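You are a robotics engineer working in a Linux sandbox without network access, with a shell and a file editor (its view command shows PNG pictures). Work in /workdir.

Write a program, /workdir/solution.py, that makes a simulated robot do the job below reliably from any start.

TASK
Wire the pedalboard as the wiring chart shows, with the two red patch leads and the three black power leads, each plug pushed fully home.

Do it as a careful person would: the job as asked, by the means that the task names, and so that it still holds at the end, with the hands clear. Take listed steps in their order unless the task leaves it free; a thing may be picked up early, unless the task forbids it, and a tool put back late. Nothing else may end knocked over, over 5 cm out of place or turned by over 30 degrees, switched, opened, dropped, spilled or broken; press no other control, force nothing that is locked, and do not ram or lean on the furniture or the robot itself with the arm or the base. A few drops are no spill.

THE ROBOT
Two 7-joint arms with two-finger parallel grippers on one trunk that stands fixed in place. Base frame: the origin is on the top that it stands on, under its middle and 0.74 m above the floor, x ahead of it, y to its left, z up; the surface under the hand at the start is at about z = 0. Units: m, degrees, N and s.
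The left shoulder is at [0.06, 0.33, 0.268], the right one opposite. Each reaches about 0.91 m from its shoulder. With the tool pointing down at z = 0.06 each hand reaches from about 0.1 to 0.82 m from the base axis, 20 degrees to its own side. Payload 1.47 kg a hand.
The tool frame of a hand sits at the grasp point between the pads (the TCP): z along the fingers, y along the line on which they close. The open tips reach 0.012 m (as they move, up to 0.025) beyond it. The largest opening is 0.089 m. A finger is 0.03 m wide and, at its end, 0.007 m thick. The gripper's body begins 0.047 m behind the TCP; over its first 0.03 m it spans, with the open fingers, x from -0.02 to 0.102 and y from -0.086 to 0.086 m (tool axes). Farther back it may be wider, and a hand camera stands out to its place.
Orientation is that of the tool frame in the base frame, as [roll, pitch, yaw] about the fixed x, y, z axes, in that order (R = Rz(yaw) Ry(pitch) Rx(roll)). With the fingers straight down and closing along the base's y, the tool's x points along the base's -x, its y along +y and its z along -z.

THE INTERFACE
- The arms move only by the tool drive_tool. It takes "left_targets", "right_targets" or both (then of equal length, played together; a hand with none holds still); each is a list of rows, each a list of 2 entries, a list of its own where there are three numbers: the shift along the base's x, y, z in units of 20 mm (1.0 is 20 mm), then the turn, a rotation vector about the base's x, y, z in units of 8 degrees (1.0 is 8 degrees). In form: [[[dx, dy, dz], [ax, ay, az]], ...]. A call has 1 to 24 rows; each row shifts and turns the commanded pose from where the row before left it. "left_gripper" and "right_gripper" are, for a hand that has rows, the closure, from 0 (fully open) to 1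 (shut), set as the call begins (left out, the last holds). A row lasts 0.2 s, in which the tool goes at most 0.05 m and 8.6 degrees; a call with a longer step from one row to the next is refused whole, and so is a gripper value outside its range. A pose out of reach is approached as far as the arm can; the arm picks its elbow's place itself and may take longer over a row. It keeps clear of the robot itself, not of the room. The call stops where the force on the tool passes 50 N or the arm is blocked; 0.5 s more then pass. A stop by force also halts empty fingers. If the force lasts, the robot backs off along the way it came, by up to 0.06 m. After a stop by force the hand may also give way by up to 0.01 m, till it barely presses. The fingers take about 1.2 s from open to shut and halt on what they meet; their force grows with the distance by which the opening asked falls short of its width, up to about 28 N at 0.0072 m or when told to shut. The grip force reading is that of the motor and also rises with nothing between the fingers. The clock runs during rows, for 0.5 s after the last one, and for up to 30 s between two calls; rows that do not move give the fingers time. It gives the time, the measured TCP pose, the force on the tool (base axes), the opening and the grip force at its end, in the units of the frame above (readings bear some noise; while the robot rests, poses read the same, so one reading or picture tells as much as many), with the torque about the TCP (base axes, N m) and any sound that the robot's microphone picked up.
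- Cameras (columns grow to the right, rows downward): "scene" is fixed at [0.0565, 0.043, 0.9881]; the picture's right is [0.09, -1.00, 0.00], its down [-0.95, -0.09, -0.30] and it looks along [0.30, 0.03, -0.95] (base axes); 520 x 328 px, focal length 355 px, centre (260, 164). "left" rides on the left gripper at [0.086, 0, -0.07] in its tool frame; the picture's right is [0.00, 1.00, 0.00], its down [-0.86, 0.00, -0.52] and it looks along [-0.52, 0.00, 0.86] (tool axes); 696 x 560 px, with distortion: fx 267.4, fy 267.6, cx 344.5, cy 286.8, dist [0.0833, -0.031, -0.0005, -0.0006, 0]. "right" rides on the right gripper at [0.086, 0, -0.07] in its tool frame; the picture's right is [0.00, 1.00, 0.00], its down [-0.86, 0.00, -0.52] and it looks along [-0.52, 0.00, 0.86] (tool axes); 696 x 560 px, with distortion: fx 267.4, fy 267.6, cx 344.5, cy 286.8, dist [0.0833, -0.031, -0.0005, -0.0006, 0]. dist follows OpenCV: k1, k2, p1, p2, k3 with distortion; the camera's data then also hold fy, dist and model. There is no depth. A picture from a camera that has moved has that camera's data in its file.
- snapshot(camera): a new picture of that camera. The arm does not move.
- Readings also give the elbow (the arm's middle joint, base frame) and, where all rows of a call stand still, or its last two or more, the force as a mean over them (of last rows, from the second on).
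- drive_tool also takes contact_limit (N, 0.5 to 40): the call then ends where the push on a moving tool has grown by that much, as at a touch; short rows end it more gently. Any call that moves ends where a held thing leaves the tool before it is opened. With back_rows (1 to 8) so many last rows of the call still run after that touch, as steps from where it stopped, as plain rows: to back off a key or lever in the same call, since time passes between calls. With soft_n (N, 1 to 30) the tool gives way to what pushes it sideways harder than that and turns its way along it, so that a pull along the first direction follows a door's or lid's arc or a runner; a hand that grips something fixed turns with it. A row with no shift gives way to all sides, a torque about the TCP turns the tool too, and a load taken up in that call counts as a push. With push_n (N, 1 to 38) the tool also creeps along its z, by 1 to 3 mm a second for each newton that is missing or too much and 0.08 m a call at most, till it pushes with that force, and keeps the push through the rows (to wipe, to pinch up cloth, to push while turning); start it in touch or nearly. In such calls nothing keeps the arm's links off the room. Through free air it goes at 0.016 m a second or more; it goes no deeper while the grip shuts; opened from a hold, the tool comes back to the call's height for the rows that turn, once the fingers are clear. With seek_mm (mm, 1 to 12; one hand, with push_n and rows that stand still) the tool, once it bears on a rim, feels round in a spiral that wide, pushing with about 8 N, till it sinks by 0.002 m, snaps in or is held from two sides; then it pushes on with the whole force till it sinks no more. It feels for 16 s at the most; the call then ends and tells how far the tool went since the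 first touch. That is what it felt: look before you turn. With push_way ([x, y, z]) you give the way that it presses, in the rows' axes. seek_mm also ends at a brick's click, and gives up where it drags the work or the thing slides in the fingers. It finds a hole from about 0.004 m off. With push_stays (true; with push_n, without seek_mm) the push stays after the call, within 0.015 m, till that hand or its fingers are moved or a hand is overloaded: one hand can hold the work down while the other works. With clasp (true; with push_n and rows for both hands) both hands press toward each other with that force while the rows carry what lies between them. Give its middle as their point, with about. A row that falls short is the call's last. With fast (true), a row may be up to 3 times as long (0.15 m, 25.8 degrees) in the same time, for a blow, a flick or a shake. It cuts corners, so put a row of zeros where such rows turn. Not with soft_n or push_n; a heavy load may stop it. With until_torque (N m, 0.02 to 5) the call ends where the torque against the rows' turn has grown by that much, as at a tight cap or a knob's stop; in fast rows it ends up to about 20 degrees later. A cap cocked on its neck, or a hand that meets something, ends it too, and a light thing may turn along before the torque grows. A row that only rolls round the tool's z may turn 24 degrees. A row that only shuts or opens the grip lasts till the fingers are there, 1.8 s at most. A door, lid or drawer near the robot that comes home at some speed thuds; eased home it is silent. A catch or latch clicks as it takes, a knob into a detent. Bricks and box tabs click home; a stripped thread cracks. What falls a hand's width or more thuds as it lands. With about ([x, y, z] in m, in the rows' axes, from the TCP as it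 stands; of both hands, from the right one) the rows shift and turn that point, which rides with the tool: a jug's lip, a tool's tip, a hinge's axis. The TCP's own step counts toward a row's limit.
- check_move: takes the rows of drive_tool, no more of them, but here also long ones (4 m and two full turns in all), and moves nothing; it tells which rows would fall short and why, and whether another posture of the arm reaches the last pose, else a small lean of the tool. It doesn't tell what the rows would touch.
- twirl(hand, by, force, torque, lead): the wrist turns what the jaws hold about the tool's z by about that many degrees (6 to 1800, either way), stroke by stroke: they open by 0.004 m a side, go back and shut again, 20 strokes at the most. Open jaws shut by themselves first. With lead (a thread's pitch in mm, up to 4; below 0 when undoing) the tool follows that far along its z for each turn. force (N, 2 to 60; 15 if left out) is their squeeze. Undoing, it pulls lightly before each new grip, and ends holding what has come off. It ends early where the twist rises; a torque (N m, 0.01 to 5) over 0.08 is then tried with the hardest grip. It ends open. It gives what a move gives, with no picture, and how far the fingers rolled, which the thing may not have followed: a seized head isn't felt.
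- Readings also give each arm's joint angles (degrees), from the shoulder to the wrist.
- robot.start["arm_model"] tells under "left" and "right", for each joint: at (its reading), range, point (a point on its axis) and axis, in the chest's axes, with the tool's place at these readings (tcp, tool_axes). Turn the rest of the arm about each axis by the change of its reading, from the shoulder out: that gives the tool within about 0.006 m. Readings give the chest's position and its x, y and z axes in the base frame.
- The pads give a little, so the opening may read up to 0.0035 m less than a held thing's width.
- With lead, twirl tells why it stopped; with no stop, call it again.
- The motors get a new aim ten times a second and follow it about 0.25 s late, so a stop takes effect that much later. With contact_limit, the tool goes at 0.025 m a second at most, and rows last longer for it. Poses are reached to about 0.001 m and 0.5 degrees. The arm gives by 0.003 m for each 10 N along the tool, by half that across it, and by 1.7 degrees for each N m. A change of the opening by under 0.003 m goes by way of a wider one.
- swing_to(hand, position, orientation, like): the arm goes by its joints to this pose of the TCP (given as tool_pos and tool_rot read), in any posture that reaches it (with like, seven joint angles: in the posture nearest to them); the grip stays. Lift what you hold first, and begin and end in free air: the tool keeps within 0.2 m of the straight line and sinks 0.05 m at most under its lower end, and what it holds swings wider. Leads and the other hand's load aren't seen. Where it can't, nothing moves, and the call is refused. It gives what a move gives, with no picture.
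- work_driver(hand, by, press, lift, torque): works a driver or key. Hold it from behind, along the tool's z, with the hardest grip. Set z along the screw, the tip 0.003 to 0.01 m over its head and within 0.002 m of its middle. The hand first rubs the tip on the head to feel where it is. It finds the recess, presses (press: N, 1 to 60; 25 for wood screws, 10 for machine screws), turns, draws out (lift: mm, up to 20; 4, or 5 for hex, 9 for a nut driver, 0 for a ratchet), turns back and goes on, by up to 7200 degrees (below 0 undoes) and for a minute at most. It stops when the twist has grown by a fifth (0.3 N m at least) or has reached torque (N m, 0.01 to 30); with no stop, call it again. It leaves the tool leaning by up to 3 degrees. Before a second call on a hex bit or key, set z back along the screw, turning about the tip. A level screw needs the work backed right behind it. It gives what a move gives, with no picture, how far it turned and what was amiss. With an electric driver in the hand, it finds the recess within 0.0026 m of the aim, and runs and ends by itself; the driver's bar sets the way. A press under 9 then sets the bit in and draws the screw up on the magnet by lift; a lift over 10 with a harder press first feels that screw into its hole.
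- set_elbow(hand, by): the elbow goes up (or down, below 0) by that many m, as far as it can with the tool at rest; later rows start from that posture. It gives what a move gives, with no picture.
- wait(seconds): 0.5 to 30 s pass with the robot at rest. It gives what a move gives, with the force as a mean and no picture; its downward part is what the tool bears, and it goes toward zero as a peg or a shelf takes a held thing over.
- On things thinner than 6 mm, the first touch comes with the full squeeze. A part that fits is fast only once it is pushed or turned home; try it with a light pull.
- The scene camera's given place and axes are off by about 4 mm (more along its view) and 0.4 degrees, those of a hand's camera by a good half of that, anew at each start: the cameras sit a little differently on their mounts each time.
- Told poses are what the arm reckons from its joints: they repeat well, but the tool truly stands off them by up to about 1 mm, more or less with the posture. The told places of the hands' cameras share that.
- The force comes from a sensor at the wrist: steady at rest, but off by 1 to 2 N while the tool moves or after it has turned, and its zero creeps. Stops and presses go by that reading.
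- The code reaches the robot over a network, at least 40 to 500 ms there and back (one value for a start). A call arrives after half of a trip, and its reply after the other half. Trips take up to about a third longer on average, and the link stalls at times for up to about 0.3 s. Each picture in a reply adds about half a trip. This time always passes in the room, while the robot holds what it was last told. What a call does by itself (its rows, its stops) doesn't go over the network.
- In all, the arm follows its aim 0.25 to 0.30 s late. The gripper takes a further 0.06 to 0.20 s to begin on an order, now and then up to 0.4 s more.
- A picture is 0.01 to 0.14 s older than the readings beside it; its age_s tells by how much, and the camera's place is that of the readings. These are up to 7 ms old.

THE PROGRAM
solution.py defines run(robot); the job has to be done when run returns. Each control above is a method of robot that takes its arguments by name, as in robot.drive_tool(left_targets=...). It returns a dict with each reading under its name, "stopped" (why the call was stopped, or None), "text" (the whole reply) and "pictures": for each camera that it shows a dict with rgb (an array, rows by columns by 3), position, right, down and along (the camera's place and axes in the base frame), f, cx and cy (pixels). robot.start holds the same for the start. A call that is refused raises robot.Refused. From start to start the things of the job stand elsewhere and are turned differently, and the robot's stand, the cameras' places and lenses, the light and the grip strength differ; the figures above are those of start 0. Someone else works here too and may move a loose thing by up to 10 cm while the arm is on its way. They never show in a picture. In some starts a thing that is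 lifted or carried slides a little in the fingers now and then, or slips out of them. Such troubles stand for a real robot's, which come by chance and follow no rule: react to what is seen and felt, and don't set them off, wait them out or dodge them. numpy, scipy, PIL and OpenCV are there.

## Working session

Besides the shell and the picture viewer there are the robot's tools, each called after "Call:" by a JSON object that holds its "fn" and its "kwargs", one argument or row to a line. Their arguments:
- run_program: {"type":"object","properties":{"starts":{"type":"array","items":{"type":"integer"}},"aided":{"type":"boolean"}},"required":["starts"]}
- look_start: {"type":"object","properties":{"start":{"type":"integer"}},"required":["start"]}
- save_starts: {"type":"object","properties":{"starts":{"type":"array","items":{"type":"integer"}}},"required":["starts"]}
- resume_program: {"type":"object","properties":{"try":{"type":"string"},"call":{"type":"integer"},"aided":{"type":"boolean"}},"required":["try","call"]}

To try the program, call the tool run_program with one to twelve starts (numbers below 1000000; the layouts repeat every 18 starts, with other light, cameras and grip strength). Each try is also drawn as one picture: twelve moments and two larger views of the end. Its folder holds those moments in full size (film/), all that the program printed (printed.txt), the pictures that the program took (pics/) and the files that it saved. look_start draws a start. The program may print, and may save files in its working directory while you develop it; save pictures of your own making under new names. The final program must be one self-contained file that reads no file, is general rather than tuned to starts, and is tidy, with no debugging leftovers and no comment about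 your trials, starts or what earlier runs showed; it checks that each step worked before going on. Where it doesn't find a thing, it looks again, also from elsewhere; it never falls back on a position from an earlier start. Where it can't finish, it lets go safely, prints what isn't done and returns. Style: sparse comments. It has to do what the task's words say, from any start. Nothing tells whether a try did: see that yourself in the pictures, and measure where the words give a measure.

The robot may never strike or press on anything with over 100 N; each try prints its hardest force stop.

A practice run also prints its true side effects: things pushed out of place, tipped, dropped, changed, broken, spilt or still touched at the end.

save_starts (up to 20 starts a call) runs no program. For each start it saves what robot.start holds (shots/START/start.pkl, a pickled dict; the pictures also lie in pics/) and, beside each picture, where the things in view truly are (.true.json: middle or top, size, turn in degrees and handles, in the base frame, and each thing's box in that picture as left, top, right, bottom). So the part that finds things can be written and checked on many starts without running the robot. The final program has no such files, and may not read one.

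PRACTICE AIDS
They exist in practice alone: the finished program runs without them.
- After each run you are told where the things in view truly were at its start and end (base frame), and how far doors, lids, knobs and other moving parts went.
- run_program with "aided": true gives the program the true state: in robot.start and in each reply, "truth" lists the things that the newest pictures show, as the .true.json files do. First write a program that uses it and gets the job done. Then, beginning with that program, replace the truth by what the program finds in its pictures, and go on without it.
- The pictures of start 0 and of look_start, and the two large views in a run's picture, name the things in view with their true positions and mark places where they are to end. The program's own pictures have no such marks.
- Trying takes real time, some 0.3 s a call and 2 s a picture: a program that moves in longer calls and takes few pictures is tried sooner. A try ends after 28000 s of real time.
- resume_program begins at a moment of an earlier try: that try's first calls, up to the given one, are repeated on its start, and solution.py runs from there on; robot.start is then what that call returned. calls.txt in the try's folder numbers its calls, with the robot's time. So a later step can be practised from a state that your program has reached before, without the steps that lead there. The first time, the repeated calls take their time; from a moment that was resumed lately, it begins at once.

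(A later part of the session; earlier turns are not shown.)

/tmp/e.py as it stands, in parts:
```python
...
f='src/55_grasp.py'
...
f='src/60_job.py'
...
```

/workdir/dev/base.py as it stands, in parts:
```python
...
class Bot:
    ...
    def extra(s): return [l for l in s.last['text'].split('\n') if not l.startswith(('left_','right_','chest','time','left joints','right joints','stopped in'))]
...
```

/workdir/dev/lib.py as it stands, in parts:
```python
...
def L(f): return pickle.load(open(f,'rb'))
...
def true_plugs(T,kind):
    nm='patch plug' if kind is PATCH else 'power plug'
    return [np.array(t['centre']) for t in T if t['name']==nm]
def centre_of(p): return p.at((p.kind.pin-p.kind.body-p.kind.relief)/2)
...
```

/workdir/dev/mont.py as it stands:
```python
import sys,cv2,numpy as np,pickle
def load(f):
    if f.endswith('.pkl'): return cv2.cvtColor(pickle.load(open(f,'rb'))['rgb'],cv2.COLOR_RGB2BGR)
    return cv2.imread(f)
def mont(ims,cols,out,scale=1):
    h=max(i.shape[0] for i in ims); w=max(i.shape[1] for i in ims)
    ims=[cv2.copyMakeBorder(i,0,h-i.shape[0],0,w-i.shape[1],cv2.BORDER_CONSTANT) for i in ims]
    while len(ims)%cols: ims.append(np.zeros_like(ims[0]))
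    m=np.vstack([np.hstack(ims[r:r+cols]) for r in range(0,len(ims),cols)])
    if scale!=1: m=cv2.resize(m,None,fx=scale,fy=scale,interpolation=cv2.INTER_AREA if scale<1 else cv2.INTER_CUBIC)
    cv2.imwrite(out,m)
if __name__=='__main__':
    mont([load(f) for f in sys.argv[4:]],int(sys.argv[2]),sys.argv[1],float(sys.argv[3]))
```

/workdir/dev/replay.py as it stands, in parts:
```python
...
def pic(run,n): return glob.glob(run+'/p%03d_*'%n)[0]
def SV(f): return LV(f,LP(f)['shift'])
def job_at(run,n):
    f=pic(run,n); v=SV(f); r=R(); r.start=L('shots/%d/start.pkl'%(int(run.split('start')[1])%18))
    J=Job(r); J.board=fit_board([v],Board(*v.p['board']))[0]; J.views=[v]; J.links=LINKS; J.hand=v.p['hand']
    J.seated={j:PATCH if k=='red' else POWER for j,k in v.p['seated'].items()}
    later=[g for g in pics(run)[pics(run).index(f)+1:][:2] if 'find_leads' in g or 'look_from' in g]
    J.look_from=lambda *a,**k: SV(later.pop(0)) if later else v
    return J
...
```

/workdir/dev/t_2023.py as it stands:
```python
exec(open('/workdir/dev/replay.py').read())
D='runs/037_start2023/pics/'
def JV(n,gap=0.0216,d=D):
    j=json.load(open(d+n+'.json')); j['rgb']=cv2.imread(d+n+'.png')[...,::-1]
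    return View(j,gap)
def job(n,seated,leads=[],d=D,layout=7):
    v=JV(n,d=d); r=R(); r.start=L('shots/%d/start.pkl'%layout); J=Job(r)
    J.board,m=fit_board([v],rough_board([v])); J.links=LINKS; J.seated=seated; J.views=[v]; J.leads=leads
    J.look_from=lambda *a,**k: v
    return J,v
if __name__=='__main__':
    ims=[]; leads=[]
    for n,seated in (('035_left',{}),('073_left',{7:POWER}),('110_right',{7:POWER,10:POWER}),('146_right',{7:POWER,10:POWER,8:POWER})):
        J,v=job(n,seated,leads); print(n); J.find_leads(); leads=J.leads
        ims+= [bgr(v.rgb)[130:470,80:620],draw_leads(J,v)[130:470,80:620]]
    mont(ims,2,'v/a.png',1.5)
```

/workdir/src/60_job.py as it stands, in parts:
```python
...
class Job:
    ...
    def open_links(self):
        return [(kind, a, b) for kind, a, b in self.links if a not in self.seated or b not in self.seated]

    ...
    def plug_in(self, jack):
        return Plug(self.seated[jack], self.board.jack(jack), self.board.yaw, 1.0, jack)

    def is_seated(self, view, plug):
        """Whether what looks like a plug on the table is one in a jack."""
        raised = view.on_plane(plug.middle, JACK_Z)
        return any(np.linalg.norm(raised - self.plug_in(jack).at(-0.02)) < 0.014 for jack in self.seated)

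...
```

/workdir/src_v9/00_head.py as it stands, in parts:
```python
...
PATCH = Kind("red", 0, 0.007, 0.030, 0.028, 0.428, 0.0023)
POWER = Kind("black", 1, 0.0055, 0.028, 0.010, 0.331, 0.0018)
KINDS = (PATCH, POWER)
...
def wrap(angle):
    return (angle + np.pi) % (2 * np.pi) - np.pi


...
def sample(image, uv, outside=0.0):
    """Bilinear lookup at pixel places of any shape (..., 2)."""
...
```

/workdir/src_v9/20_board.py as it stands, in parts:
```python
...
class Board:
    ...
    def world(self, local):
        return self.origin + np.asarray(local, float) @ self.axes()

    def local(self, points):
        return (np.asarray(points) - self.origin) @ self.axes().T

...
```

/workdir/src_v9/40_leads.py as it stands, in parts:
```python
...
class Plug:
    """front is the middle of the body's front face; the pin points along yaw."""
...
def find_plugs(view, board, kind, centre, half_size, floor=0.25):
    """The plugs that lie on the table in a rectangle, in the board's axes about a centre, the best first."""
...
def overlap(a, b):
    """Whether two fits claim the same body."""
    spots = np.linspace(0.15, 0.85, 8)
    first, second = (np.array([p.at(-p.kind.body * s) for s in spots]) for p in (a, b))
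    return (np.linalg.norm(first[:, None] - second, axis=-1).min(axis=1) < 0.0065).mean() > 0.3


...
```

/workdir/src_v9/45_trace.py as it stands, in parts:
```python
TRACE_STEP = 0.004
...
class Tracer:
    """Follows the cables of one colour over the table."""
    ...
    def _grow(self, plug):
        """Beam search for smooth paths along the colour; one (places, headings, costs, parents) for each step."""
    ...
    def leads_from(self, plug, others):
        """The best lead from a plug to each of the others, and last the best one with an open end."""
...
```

View /workdir/v/a.png

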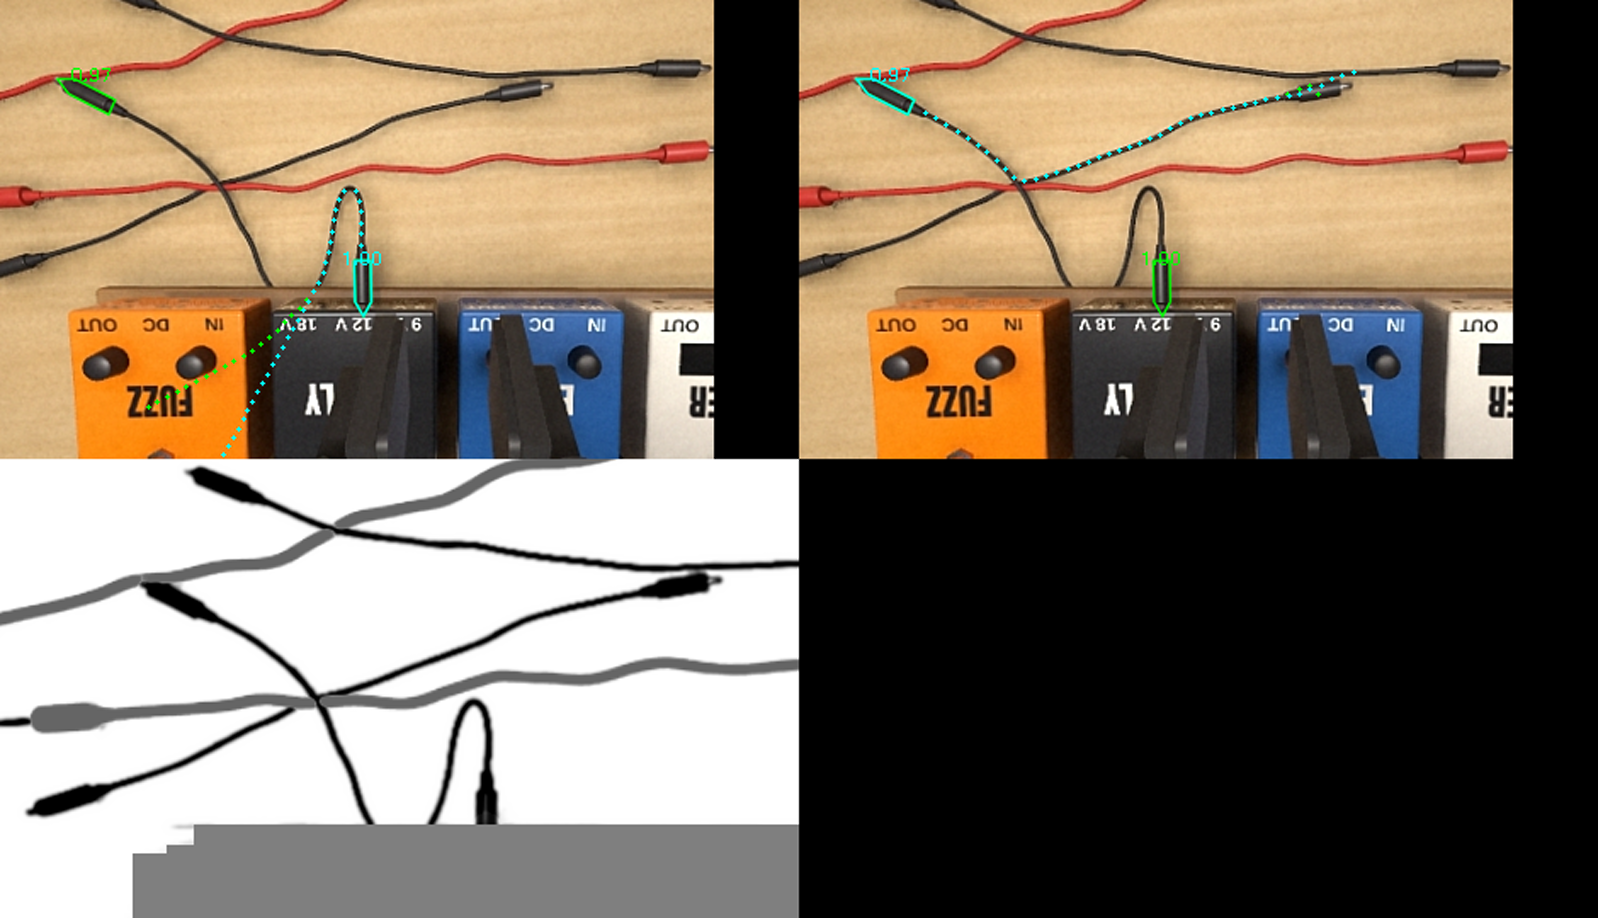

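```bash
cd /workdir && cat > dev/pair_cache.py <<'E'
exec(open('/workdir/dev/replay.py').read())
import re
def note(*a): pass
def nodes(steps,keep=30):
    out=[]
    for count in range(0,len(steps),2):
        places,ways,costs,_=steps[count]
        order=np.argsort(costs)
        cells=np.c_[places/0.004,wrap(ways)/0.4][order].round()@[1e6,1e3,1]
        best=order[np.sort(np.unique(cells,return_index=True)[1])[:keep]]
        out.append(np.c_[0*best+count,best,places[best],ways[best],costs[best]])
    return np.concatenate(out).astype(np.float32)
def join(T,a,b):
    full=T.kind.cable/TRACE_STEP
    apart=np.hypot(a[:,None,2]-b[:,2],a[:,None,3]-b[:,3])/TRACE_STEP
    base=a[:,None,5]+b[:,5]+(((a[:,None,0]+b[:,0]+apart)/full-1)/0.04)**2+0.5*apart
    i,j=np.unravel_index(np.argpartition(base.ravel(),40000)[:40000],base.shape)
    gap=b[j,2:4]-a[i,2:4]; way=np.arctan2(gap[:,1],gap[:,0])
    miss=sample(T.cost,(a[i,2:4]+np.linspace(0.1,0.9,5)[:,None,None]*gap-T.corner)/T.CELL,0.7).mean(axis=0)
    total=base[i,j]+miss*apart[i,j]+2.4*(abs(wrap(way-a[i,4]))+abs(wrap(way-b[j,4]-np.pi)))
    return total.min()
def event(J,views,truth):
    out={}
    loose={k:[] for k in KINDS}
    for kind in KINDS:
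        links=[j for of,*j in J.open_links() if of is kind]
        if not links: continue
        for v in views: loose[kind]+=[p for p in find_plugs(v,J.board,kind,J.board.world([-0.14,0,0]),(0.28,0.46),0.35) if not J.is_seated(v,p)]
        plugs=[J.plug_in(j) for js in links for j in js if j in J.seated]
        for p in sorted(loose[kind],key=lambda p:-p.score):
            if len(plugs)<2*len(links)+2 and not any(overlap(p,o) for o in plugs if o.jack is None): plugs.append(p)
        T=Tracer(views,J.board,kind); n=len(plugs); one=np.zeros((n,n)); both=np.zeros((n,n)); single=np.zeros(n); N=[]
        for a,p in enumerate(plugs):
            st=Tracer._grow(T,p); T._grow=lambda _,st=st: st
            ls=T.leads_from(p,plugs); one[a]=[l.cost for l in ls[:-1]]; single[a]=ls[-1].cost; N.append(nodes(st))
        for a,b in itertools.combinations(range(n),2): both[a,b]=both[b,a]=join(T,N[a],N[b])
        ids=None
        if truth:
            tp=true_plugs(truth,kind)
            if len(tp)==(4 if kind is PATCH else 6):
                ids=[]
                for p in plugs:
                    d=[np.linalg.norm((centre_of(p)-t)[:2]) for t in tp]; ids.append(int(np.argmin(d)) if min(d)<0.022 else -1)
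        out[kind.name]=dict(plugs=[(p.front,p.yaw,p.score,p.jack) for p in plugs],one=np.minimum(one,one.T),both=both,single=single,ids=ids,count=len(links),local=J.board.local([p.middle for p in plugs]) if plugs else None)
    return out
if __name__=='__main__':
  os.makedirs('cache',exist_ok=True)
  for run in sys.argv[1:]:
    run=run.rstrip('/'); lines=open(run+'/log.txt').read().split('\n'); events=[]; n=None; extra=[]; prev=''; moves={}
    for l in lines:
        m=re.search(r'\[(\d+)\] snapshot \w+ (\w+)',l)
        if m and m.group(2)=='overview': n=int(m.group(1)); extra=[]
        elif m and m.group(2) in('find_leads',): extra.append(int(m.group(1)))
        m=re.match(r'MOVE (\w+) (\d+) \[\s*([-\d.]+)\s+([-\d.]+)\]',l)
        if m: moves[int(m.group(2))]=np.array([float(m.group(3)),float(m.group(4))])/1000
        if l.startswith('lead ') and not prev.startswith('lead '):
            J=job_at(run,n); v=J.views[0]; views=[v]+[SV(pic(run,k)) for k in extra]
            t=views[0].p['truth']; t=t['things'] if isinstance(t,dict) else t
            events.append(dict(run=run,n=n,moves=dict(moves),seated=list(J.seated),kinds=event(J,views,t)))
        prev=l
    pickle.dump(events,open('cache/'+run.split('/')[-1]+'.pkl','wb')); print(run,len(events),flush=True)
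E
export OMP_NUM_THREADS=1 OPENBLAS_NUM_THREADS=1; time python dev/pair_cache.py runs/022_start96; python - <<'E'
import pickle,numpy as np
np.set_printoptions(suppress=True,linewidth=200)
ev=pickle.load(open('/workdir/cache/022_start96.pkl','rb'))
for e in ev[:1]+ev[6:8]:
    k=e['kinds']['black']; print(e['n'],k['ids']); print(np.c_[k['one'].round(),k['both'].round()])
E
```

```text
runs/022_start96 13
30 [4, 5, 2, 0, 1, 3]
[[127.   5. 123. 155.  66.  90.   0.   4.  68.  73.  75.  67.]
 [  5. 128.  73.  77. 124. 108.   4.   0. 250. 164.  66.  71.]
 [123.  73. 132. 100.  53.  25.  68. 250.   0.  41.  68.  25.]
 [155.  77. 100. 139.  31.  48.  73. 164.  41.   0.  31.  43.]
 [ 66. 124.  53.  31. 150. 121.  75.  66.  68.  31.   0.  38.]
 [ 90. 108.  25.  48. 121. 144.  67.  71.  25.  43.  38.   0.]]
203 [1, 4, 2, 5, 0, 3, -1]
[[113.  87.  29.  80.  23.  99. 126.   0.  55.  33.  49.  20.  61.  55.]
 [ 87. 126.  17.   2. 118.  48.  66.  55.   0.   8.   3.  51.  23.  10.]
 [ 29.  17.  65.  46.  69.   2.  15.  33.   8.   0. 103.  43.   2.   9.]
 [ 80.   2.  46. 122.  45.  72.  58.  49.   3. 103.   0. 136.   8.  25.]
 [ 23. 118.  69.  45. 111.  15.  74.  20.  51.  43. 136.   0.  18.  55.]
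 [ 99.  48.   2.  72.  15. 117. 106.  61.  23.   2.   8.  18.   0.  35.]
 [126.  66.  15.  58.  74. 106. 138.  55.  10.   9.  25.  55.  35.   0.]]
234 [5, 4, 2, 3, -1]
[[123.   3.  48.  72.  44.   0.   4. 107.   9.  11.]
 [  3. 127.  20.  49.  81.   4.   0.  11.  24.  29.]
 [ 48.  20.  67.   4.  31. 107.  11.   0.   5.  23.]
 [ 72.  49.   4. 120.  94.   9.  24.   5.   0.  11.]
 [ 44.  81.  31.  94. 122.  11.  29.  23.  11.   0.]]
real	0m44.283s
user	0m43.343s
sys	0m1.303s
```

```bash
cd /workdir && export OMP_NUM_THREADS=1 OPENBLAS_NUM_THREADS=1; grep -c "^lead " runs/012_start*/log.txt runs/009*/log.txt; ls -d runs/02[012]_start* runs/024_start115 runs/026_start109 runs/02[78]_start* runs/03[56]_start* runs/012_start37 runs/012_start47 runs/012_start51 | grep -v 022_start96 | xargs -P 2 -n 1 python dev/pair_cache.py 2>&1 | tail -60
```

```text
runs/012_start37/log.txt:200
runs/012_start42/log.txt:0
runs/012_start47/log.txt:62
runs/012_start51/log.txt:74
runs/009_start21/log.txt:35
runs/009_start30/log.txt:59
Still running in the background as job /tmp/bash_jobs.1000/fbb39f34aeaf (pid 10526).
```

```bash
cd /workdir && cat > dev/pair_eval.py <<'E'
exec(open('/workdir/dev/lib.py').read())
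EV={f.split('/')[-1][:-4]:L(f) for f in sorted(glob.glob('/workdir/cache/*.pkl'))}
KN={'red':PATCH,'black':POWER}
def evaluate(M=8,W=None,mix=None,reach=0.04,ends='middle',take=True,cap=None,verbose=False,concave=False):
    rows=[]
    for run,events in EV.items():
        mem={'red':[],'black':[]}; last={}; 
        for e in events:
            for name,k in e['kinds'].items():
                kind=KN[name]; plugs=[Plug(kind,*p) for p in k['plugs']]; n=len(plugs); count=k['count']
                if take and name in last:
                    lp,ll,lseated=last[name]
                    for p in plugs:
                        if p.jack is not None and p.jack not in lseated and p.jack in e['moves'] and len(lp):
                            t=lp[np.argmin(np.linalg.norm(ll[:,:2]-e['moves'][p.jack],axis=1))]
                            mem[name]=[([p if q is t else q for q in g],r) for g,r in mem[name]]
                C=k['one'] if mix is None else np.minimum(k['one'],k['both']+mix)
                if cap: C=np.minimum(C,cap[0]+cap[1]*(C-cap[0]))
                def apart(a,b):
                    if a is None or b is None: return 0.5
                    d=np.linalg.norm(a.middle-b.middle) if ends=='middle' else (np.linalg.norm(a.front-b.front)+np.linalg.norm(a.tail-b.tail))/2
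                    return min(d/reach,1)**(0.5 if concave else 1)
                def prior(es): return min((r+M*min(apart(es[0],g[0])+apart(es[1],g[1]),apart(es[0],g[1])+apart(es[1],g[0])) for g,r in mem[name]),default=0)
                E={(a,):[plugs[a],None] for a in range(n)}
                E.update({(a,b):[plugs[a],plugs[b]] for a,b in itertools.combinations(range(n),2) if plugs[a].jack is None or plugs[b].jack is None})
                price={}
                for key,es in E.items():
                    c=C[key] if len(key)==2 else k['single'][key[0]]+50*any(k['one'][key[0],b]<k['single'][key[0]]+10 for b in range(n) if b!=key[0])
                    price[key]=c+sum(45 if p is None else 60*(1-p.score) for p in es)+prior(es)
                seated={a for a in range(n) if plugs[a].jack is not None}
                ch=[]
                for size in range(count+1):
                    for keys in itertools.combinations(price,size):
                        u=sum(keys,())
                        if len(set(u))==len(u): ch.append((sum(map(price.get,keys))+150*(count-size)+1000*len(seated-set(u)),keys))
                ch.sort(key=lambda c:c[0]); best=ch[0]
                reg={}
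                for t,keys in ch:
                    for key in keys: reg.setdefault(key,t-best[0])
                mem[name]=[(E[key],0) for key in best[1]] if W is None else [(E[key],W*r) for key,r in reg.items() if W*r<2*M]
                last[name]=(plugs,k['local'],e['seated'])
                ids=k['ids']
                if ids is not None:
                    cross=lambda keys: any(len(q)==2 and min(ids[q[0]],ids[q[1]])>=0 and ids[q[0]]//2!=ids[q[1]]//2 for q in keys)
                    false=sum(ids[a]<0 for q in best[1] for a in q)
                    lone=sum(len(q)==1 and ids[q[0]]>=0 and (ids[q[0]]^1) in ids for q in best[1])
                    good=min((t for t,keys in ch if not cross(keys)),default=999); bad=min((t for t,keys in ch if cross(keys)),default=1e4)
                    rows.append((bad-good,false,lone,run,e['n'],name,len(seated),ids,best[1]))
    m=np.array([r[0] for r in rows])
    print(dict(M=M,W=W,mix=mix,reach=reach,ends=ends,cap=cap,concave=concave),'n',len(m),'wrong',(m<0).sum(),'<10',(m<10).sum(),'<25',(m<25).sum(),'<50',(m<50).sum(),'false',sum(r[1]>0 for r in rows),'lone',sum(r[2]>0 for r in rows),np.sort(m)[:8].round(),flush=True)
    if verbose:
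        for r in sorted(rows,key=lambda r:r[0])[:verbose]: print('   ',round(r[0]),*r[1:])
    return rows
E
sleep 420; ls cache | wc -l; cat /tmp/bash_jobs.1000/fbb39f34aeaf/rc
```

```text
34
0
```

```bash
cd /workdir && tail -40 /tmp/bash_jobs.1000/fbb39f34aeaf/stdout | tr '\n' ' '; cat > /tmp/c2023.py <<'E'
exec(open('/workdir/dev/t_2023.py').read().split("if __name__")[0])
src=open('/workdir/dev/pair_cache.py').read().split("if __name__")[0].split('\n',1)[1]; exec(src)
ev=[]
TRUE={(-203,-216):0,(-158,156):1,(-128,-232):2,(-70,142):3,(-20,-308):4,(-145,50):5,(-14,-58):3}
for n,seated in (('035_left',{}),('073_left',{7:POWER})):
    J,v=job(n,seated); k=event(J,[v],None)
    b=k['black']; b['ids']=[TRUE[min(TRUE,key=lambda t:np.linalg.norm(np.array(t)-1000*l[:2]))] for l in b['local']]
    print(b['ids']); print(np.c_[b['one'].round(),b['both'].round()])
    ev.append(dict(run='2023',n=int(n[:3]),moves={7:np.array([-0.07,0.142])},seated=list(seated),kinds=k))
pickle.dump(ev,open('cache/037_start2023.pkl','wb'))
E
export OMP_NUM_THREADS=1 OPENBLAS_NUM_THREADS=1; python /tmp/c2023.py; cat > /tmp/e1.py <<'E'
exec(open('/workdir/dev/pair_eval.py').read())
evaluate(M=8,take=False,verbose=14)
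evaluate(M=0,take=False)
evaluate(M=0,take=False,mix=0)
evaluate(M=0,take=False,mix=10,verbose=10)
evaluate(M=0,take=False,mix=20)
evaluate(M=30,W=0.35,verbose=14)
evaluate(M=30,W=0.35,mix=10,verbose=14)
E
time python /tmp/e1.py
```

```text
runs/012_start37/log.txt:200 runs/012_start42/log.txt:0 runs/012_start47/log.txt:62 runs/012_start51/log.txt:74 runs/009_start21/log.txt:35 runs/009_start30/log.txt:59 runs/012_start47 18 runs/012_start51 25 runs/020_start55 31 runs/020_start60 14 runs/012_start37 40 runs/020_start65 12 runs/020_start69 12 runs/021_start76 12 runs/021_start73 24 runs/021_start80 11 runs/021_start85 12 runs/021_start82 20 runs/021_start89 11 runs/022_start102 14 runs/022_start103 11 runs/022_start90 11 runs/022_start91 13 runs/022_start98 11 runs/024_start115 11 runs/026_start109 14 runs/027_start135 14 runs/027_start126 35 runs/028_start126 16 runs/028_start27 14 runs/028_start20 17 runs/028_start34 13 runs/035_start1020 16 runs/035_start1038 14 runs/035_start1056 24 runs/035_start1074 22 runs/036_start27 18 runs/036_start1056 20 runs/036_start34 13 [0, 2, 3, 4, 1, 5, 3]
[[ 73.  69.  36.  89.   4.  22.  59.   0.  27.  43.  37.   4.  23.  63.]
 [ 69. 118.   5.  90.  10.  28. 101.  27.   0.   6.  14.  11.  22.  38.]
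 [ 36.   5.  76.  36.  77.  37.  26.  43.   6.   0.  58.  38.  22.  17.]
 [ 89.  90.  36. 127.  42.   5.  70.  37.  14.  58.   0.  84.   5.  30.]
 [  4.  10.  77.  42. 123.  84.  18.   4.  11.  38.  84.   0.  13.  14.]
 [ 22.  28.  37.   5.  84.  75.  51.  23.  22.  22.   5.  13.   0.  15.]
 [ 59. 101.  26.  70.  18.  51. 143.  63.  38.  17.  30.  14.  15.   0.]]
[3, 1, 0, 2, 4, 5]
[[114.  42.  54.  71.  52.  48.   0.  19.  38.  19.  20.  25.]
 [ 42. 123.   3.  22.  41.  84.  19.   0.   3.  25.  84.  12.]
 [ 54.   3.  83.  89.  67.  21.  38.   3.   0.  32.  37.  23.]
 [ 71.  22.  89.  97.  52.  19.  19.  25.  32.   0.  15.  15.]
 [ 52.  41.  67.  52.  57.   5.  20.  84.  37.  15.   0.   5.]
 [ 48.  84.  21.  19.   5.  99.  25.  12.  23.  15.   5.   0.]]
{'M': 8, 'W': None, 'mix': None, 'reach': 0.04, 'ends': 'middle', 'cap': None, 'concave': False} n 880 wrong 1 <10 13 <25 85 <50 194 false 24 lone 5 [-1.  2.  2.  4.  4.  5.  5.  6.]
    -1 0 0 037_start2023 73 black 1 [3, 1, 0, 2, 4, 5] ((0, 4), (1, 2), (3, 5))
    2 0 0 028_start27 232 red 1 [1, 2, 0, 3] ((0, 2), (1, 3))
    2 0 0 027_start126 277 black 0 [4, 2, 5, 3, -1] ((0, 2), (1, 3))
    4 0 0 021_start82 199 red 1 [0, 2, 1, 3] ((0, 2), (1, 3))
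    4 0 0 012_start51 104 black 0 [5, 2, 3, 0, 1, 4] ((0, 5), (1, 2), (3, 4))
    5 0 0 022_start102 117 black 1 [1, 4, 0, 2, 3, 5, -1, -1] ((0, 2), (1, 5), (3, 4))
    5 0 0 036_start1056 79 black 1 [1, 5, 4, 2, 3, 0, -1, -1] ((0, 5), (1, 2), (3, 4))
    6 0 0 022_start102 80 black 1 [1, 5, 4, 3, 2, 0, -1, -1] ((0, 5), (1, 2), (3, 4))
    6 0 0 036_start27 76 black 1 [1, 4, 3, 5, 2, 0, -1] ((0, 5), (1, 3), (2, 4))
    7 0 0 021_start89 59 black 1 [0, 4, 5, 3, 2, 1] ((0, 5), (1, 2), (3, 4))
    7 0 0 028_start27 76 black 1 [1, 4, 5, 3, 2, 0] ((0, 5), (1, 2), (3, 4))
    9 0 0 027_start126 425 black 1 [5, 4, 2, 3, -1, -1] ((0, 1), (2, 3))
    10 1 0 012_start37 154 black 0 [5, 4, 3, 2, 0, -1, -1, -1] ((6,), (0, 1), (2, 3))
    11 1 0 012_start37 174 black 0 [5, 4, 2, 3, 0, -1, -1, -1] ((7,), (0, 1), (2, 3))
{'M': 0, 'W': None, 'mix': None, 'reach': 0.04, 'ends': 'middle', 'cap': None, 'concave': False} n 880 wrong 3 <10 60 <25 109 <50 276 false 24 lone 8 [-5. -4. -2.  1.  1.  2.  2.  2.]
{'M': 0, 'W': None, 'mix': 0, 'reach': 0.04, 'ends': 'middle', 'cap': None, 'concave': False} n 880 wrong 0 <10 58 <25 198 <50 379 false 24 lone 0 [0. 1. 1. 1. 1. 1. 1. 1.]
{'M': 0, 'W': None, 'mix': 10, 'reach': 0.04, 'ends': 'middle', 'cap': None, 'concave': False} n 880 wrong 2 <10 58 <25 113 <50 302 false 24 lone 1 [-4. -2.  1.  1.  2.  2.  2.  2.]
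    -4 0 0 027_start126 285 black 0 [2, 4, 5, 3, -1, -1] ((0, 2), (1, 3))
    -2 0 0 027_start126 277 black 0 [4, 2, 5, 3, -1] ((0, 3), (1, 2))
    1 0 0 036_start27 76 black 1 [1, 4, 3, 5, 2, 0, -1] ((0, 5), (1, 3), (2, 4))
    1 0 0 027_start126 425 black 1 [5, 4, 2, 3, -1, -1] ((0, 1), (2, 3))
    2 1 0 012_start37 280 black 0 [4, 5, 2, 3, 0, -1, -1, -1] ((6,), (0, 1), (2, 3))
    2 1 0 012_start37 599 black 0 [4, 5, 2, 3, 0, -1, -1, -1] ((6,), (0, 1), (2, 3))
    2 0 0 028_start27 76 black 1 [1, 4, 5, 3, 2, 0] ((0, 5), (1, 2), (3, 4))
    2 1 0 012_start37 425 black 0 [4, 2, 5, 3, 0, -1, -1, -1] ((7,), (0, 2), (1, 3))
    2 0 0 028_start27 232 red 1 [1, 2, 0, 3] ((0, 2), (1, 3))
    2 2 0 012_start37 376 black 0 [4, 5, 2, 3, 0, -1, -1, -1] ((0, 1), (2, 3), (6, 7))
{'M': 0, 'W': None, 'mix': 20, 'reach': 0.04, 'ends': 'middle', 'cap': None, 'concave': False} n 880 wrong 2 <10 58 <25 108 <50 280 false 24 lone 5 [-5. -2.  1.  1.  2.  2.  2.  2.]
{'M': 30, 'W': 0.35, 'mix': None, 'reach': 0.04, 'ends': 'middle', 'cap': None, 'concave': False} n 880 wrong 0 <10 30 <25 56 <50 122 false 20 lone 7 [4. 5. 6. 8. 8. 8. 8. 8.]
    4 0 0 012_start37 133 black 0 [5, 4, 3, 2, 0, -1, -1, -1] ((0, 1), (2, 3))
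    5 0 0 022_start102 117 black 1 [1, 4, 0, 2, 3, 5, -1, -1] ((0, 2), (1, 5), (3, 4))
    6 0 0 027_start126 285 black 0 [2, 4, 5, 3, -1, -1] ((0, 3), (1, 2))
    8 0 0 012_start37 633 black 0 [5, 4, 2, 3, 0, -1, -1, -1] ((0, 1), (2, 3))
    8 1 0 012_start37 650 black 0 [5, 4, 2, 3, 0, -1, -1, -1] ((6,), (0, 1), (2, 3))
    8 0 0 012_start37 616 black 0 [4, 5, 2, 3, 0, -1, -1, -1] ((4,), (0, 1), (2, 3))
    8 1 0 012_start37 516 black 0 [5, 4, 2, 3, 0, -1, -1, -1] ((6,), (0, 1), (2, 3))
    8 0 0 027_start126 425 black 1 [5, 4, 2, 3, -1, -1] ((0, 1), (2, 3))
    8 1 0 012_start37 425 black 0 [4, 2, 5, 3, 0, -1, -1, -1] ((7,), (0, 2), (1, 3))
    8 1 0 012_start37 296 black 0 [4, 5, 2, 3, 0, -1, -1, -1] ((7,), (0, 1), (2, 3))
    8 0 0 012_start37 599 black 0 [4, 5, 2, 3, 0, -1, -1, -1] ((0, 1), (2, 3))
    8 0 0 012_start37 549 black 0 [5, 4, 2, 3, 0, -1, -1, -1] ((4,), (0, 1), (2, 3))
    9 2 0 012_start37 376 black 0 [4, 5, 2, 3, 0, -1, -1, -1] ((0, 1), (2, 3), (6, 7))
    9 0 0 012_start37 280 black 0 [4, 5, 2, 3, 0, -1, -1, -1] ((0, 1), (2, 3))
{'M': 30, 'W': 0.35, 'mix': 10, 'reach': 0.04, 'ends': 'middle', 'cap': None, 'concave': False} n 880 wrong 0 <10 32 <25 56 <50 130 false 22 lone 0 [4. 5. 7. 8. 8. 8. 8. 8.]
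    4 0 0 012_start37 133 black 0 [5, 4, 3, 2, 0, -1, -1, -1] ((0, 1), (2, 3))
    5 0 0 022_start102 117 black 1 [1, 4, 0, 2, 3, 5, -1, -1] ((0, 2), (1, 5), (3, 4))
    7 0 0 027_start126 285 black 0 [2, 4, 5, 3, -1, -1] ((0, 3), (1, 2))
    8 0 0 012_start37 633 black 0 [5, 4, 2, 3, 0, -1, -1, -1] ((0, 1), (2, 3))
    8 2 0 012_start37 650 black 0 [5, 4, 2, 3, 0, -1, -1, -1] ((0, 1), (2, 3), (5, 6))
    8 0 0 012_start37 616 black 0 [4, 5, 2, 3, 0, -1, -1, -1] ((4,), (0, 1), (2, 3))
    8 2 0 012_start37 296 black 0 [4, 5, 2, 3, 0, -1, -1, -1] ((0, 1), (2, 3), (5, 7))
    8 2 0 012_start37 516 black 0 [5, 4, 2, 3, 0, -1, -1, -1] ((0, 1), (2, 3), (6, 7))
    8 0 0 027_start126 425 black 1 [5, 4, 2, 3, -1, -1] ((0, 1), (2, 3))
    8 2 0 012_start37 425 black 0 [4, 2, 5, 3, 0, -1, -1, -1] ((0, 2), (1, 3), (5, 7))
    8 0 0 012_start37 599 black 0 [4, 5, 2, 3, 0, -1, -1, -1] ((0, 1), (2, 3))
    8 0 0 012_start37 549 black 0 [5, 4, 2, 3, 0, -1, -1, -1] ((4,), (0, 1), (2, 3))
    9 0 0 012_start37 280 black 0 [4, 5, 2, 3, 0, -1, -1, -1] ((0, 1), (2, 3))
    9 2 0 012_start37 376 black 0 [4, 5, 2, 3, 0, -1, -1, -1] ((0, 1), (2, 3), (6, 7))
real	0m25.351s
user	0m25.279s
sys	0m0.068s
```

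```bash
cd /workdir && ls && ls src dev && wc -l src/* && cat src/45_trace.py
```

```text
cache
dev
pics
runs
shots
solution.py
src
src_v1
src_v2
src_v3
src_v4
src_v6
src_v8b
src_v9
start0
v
dev:
base.py
brief.py
build.sh
depth.py
edit.py
exp.py
exp_pin.py
final.py
geo.py
glint.pkl
glint.py
glint2.pkl
glint2.py
glint3.py
glint4.py
glint5.py
glint6.py
hover.py
judge.py
kin.py
lib.py
mont.py
pair_cache.py
pair_eval.py
probe.py
probe2.py
replay.py
sab.py
sab2.py
sab3.py
solution_v10.py
solution_v7.py
solution_v8.py
solution_v9.py
sum.py
t_2023.py
t_bar.py
t_elbow.py
wrap.py

src:
00_head.py
10_view.py
20_board.py
30_chart.py
40_leads.py
45_trace.py
48_chain.py
50_arms.py
55_grasp.py
57_plan.py
60_job.py
   76 src/00_head.py
  105 src/10_view.py
  152 src/20_board.py
   65 src/30_chart.py
  167 src/40_leads.py
  138 src/45_trace.py
  110 src/48_chain.py
   81 src/50_arms.py
  177 src/55_grasp.py
   64 src/57_plan.py
  609 src/60_job.py
 1744 total
TRACE_STEP = 0.004


@dataclass(eq=False)
class Lead:
    """path runs from the first end's tail to the second's; an end that wasn't found is None."""
    kind: Kind
    ends: list
    path: np.ndarray
    cost: float

    def reversed(self):
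        return Lead(self.kind, self.ends[::-1], self.path[::-1], self.cost)

    def seated_at(self):
        return next((end.jack for end in self.ends if end is not None and end.jack is not None), None)

    def shift_from(self, other):
        """From 0 to 2: how many of its ends lie elsewhere than another lead's."""
        def apart(a, b):
            return 0.5 if a is None or b is None else min(np.linalg.norm(a.middle - b.middle) / 0.04, 1)
        return min(sum(map(apart, self.ends, ends)) for ends in (other.ends, other.ends[::-1]))


class Tracer:
    """Follows the cables of one colour over the table."""
    CELL = 0.001

    def __init__(self, views, board, kind):
        self.views, self.board, self.kind = views, board, kind
        self.corner = np.array([-0.42, -0.5])
        grid = np.meshgrid(np.arange(0, 0.62, self.CELL), np.arange(0, 1.0, self.CELL))
        points = board.world(np.stack([grid[0] + self.corner[0], grid[1] + self.corner[1], 0 * grid[0] + kind.cable_radius], -1))
        self.cost = np.full(points.shape[:2], 0.5, np.float32)
        for view in reversed(views):
            layers = view.at(view.layers, points)
            own = cv2.GaussianBlur(layers[..., kind.layer], (0, 0), 0.9)
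            broad = cv2.morphologyEx(own, cv2.MORPH_OPEN, cv2.getStructuringElement(cv2.MORPH_ELLIPSE, (17, 17)))
            cover = cv2.dilate(layers[..., 1 - kind.layer], np.ones((3, 3)))
            seen = view.sees(points) & ~behind_board(view, board, points)
            crests = own[seen & (own - broad > 0.25) & (own > 0.93 * cv2.dilate(own, np.ones((3, 3))))]
            strong = np.clip(np.percentile(crests, 40), 0.5, 0.85) if len(crests) else 0.85
            cost = np.minimum(1 - np.minimum((own - 0.6 * broad) / strong, 1), 1 - 0.6 * cover)
            self.cost[seen] = cost[seen]

    def _start(self, plug):
        view = self.views[0]
        tail, back = self.board.local(view.on_plane([plug.tail, plug.tail - 0.01 * heading(plug.yaw)], self.kind.cable_radius))[:, :2]
        return tail, np.arctan2(*(back - tail)[::-1])

    def _grow(self, plug):
        """Beam search for smooth paths along the colour; one (places, headings, costs, parents) for each step."""
        place, way = self._start(plug)
        sideways, turned = (grid.ravel() for grid in np.meshgrid(np.linspace(-0.003, 0.003, 7), np.linspace(-0.3, 0.3, 5)))
        places = place + sideways[:, None] * beside(way)[:2]
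        steps = [(places, way + turned, (sideways / 0.003) ** 2 * 0.3 + turned ** 2 * 4, None)]
        turns = np.array([-0.55, -0.36, -0.22, -0.12, -0.05, 0, 0.05, 0.12, 0.22, 0.36, 0.55])
        astray = np.zeros(len(places))
        for _ in range(round(1.12 * self.kind.cable / TRACE_STEP)):
            places, ways, costs, _ = steps[-1]
            parents = np.repeat(np.arange(len(ways)), len(turns))
            turn = np.tile(turns, len(ways))
            ways = ways[parents] + turn
            ahead = TRACE_STEP * np.stack([np.cos(ways), np.sin(ways)], -1)
            places = places[parents] + ahead
            miss = sample(self.cost, (np.stack([places, places - ahead / 2]) - self.corner) / self.CELL, 0.7).mean(axis=0)
            costs = costs[parents] + miss + np.minimum(9 * turn ** 2, 2.4 * abs(turn))
            astray = 0.75 * astray[parents] + miss
            order = np.argsort(costs + 3 * astray)
            cells = np.c_[places / 0.0016, wrap(ways) / 0.1][order].round() @ [1e6, 1e3, 1]
            keep = order[np.sort(np.unique(cells, return_index=True)[1])[:900]]
            steps.append((places[keep], ways[keep], costs[keep], parents[keep]))
            astray = astray[keep]
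        return steps

    def _path(self, steps, count, index):
        path = []
        for places, _, _, parents in steps[count::-1]:
            path.append([*places[index], self.kind.cable_radius])
            index = index if parents is None else parents[index]
        return self.board.world(path[::-1])

    def leads_from(self, plug, others):
        """The best lead from a plug to each of the others, and last the best one with an open end."""
        steps = self._grow(plug)
        full = self.kind.cable / TRACE_STEP
        leads = []
        for other in others:
            place, way = self._start(other)
            best = (np.inf, 0, 0)
            for count in range(round(0.75 * full), len(steps)):
                places, ways, costs, _ = steps[count]
                total = costs + 1.5 * np.linalg.norm(places - place, axis=1) / TRACE_STEP + 3 * abs(wrap(ways - way - np.pi))
                best = min(best, (total.min() + ((count / full - 1) / 0.04) ** 2, count, int(np.argmin(total))))
            leads.append(Lead(self.kind, [plug, other], self._path(steps, *best[1:]), best[0]))
        costs = steps[round(full)][2]
        return leads + [Lead(self.kind, [plug, None], self._path(steps, round(full), np.argmin(costs)), costs.min())]


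def pair_up(tracer, plugs, count, earlier):
    """The likeliest leads, as many as count, between these plugs. Plugs that sit in jacks are all used."""
    singles, pairs = [], {}
    for a, plug in enumerate(plugs):
        others = [b for b in range(len(plugs)) if b != a]
        *joined, single = tracer.leads_from(plug, [plugs[b] for b in others])
        singles.append(single)
        for b, lead in zip(others, joined):
            key = (min(a, b), max(a, b))
            if key not in pairs or lead.cost < pairs[key].cost:
                pairs[key] = lead

    def price(lead):
        doubt = sum(45 if plug is None else 60 * (1 - plug.score) for plug in lead.ends)
        return lead.cost + doubt + 8 * min((lead.shift_from(old) for old in earlier), default=0)

    def finds_mate(k):
        return any(k in key and lead.cost < singles[k].cost + 10 for key, lead in pairs.items())

    single_prices = [price(lead) + 50 * finds_mate(k) for k, lead in enumerate(singles)]
    pair_prices = {key: price(lead) for key, lead in pairs.items()}

    def best(left, wanted):
        if not left or not wanted:
            return 150 * wanted + 1000 * sum(plugs[k].jack is not None for k in left), []
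        a, rest = left[0], left[1:]
        cost, leads = best(rest, wanted)
        choices = [(cost + 1000 * (plugs[a].jack is not None), leads)]
        cost, leads = best(rest, wanted - 1)
        choices.append((cost + single_prices[a], [singles[a]] + leads))
        for b in rest:
            if plugs[a].jack is None or plugs[b].jack is None:
                cost, leads = best([k for k in rest if k != b], wanted - 1)
                choices.append((cost + pair_prices[a, b], [pairs[a, b]] + leads))
        return min(choices, key=lambda choice: choice[0])

    return best(list(range(len(plugs))), count)[1]
```

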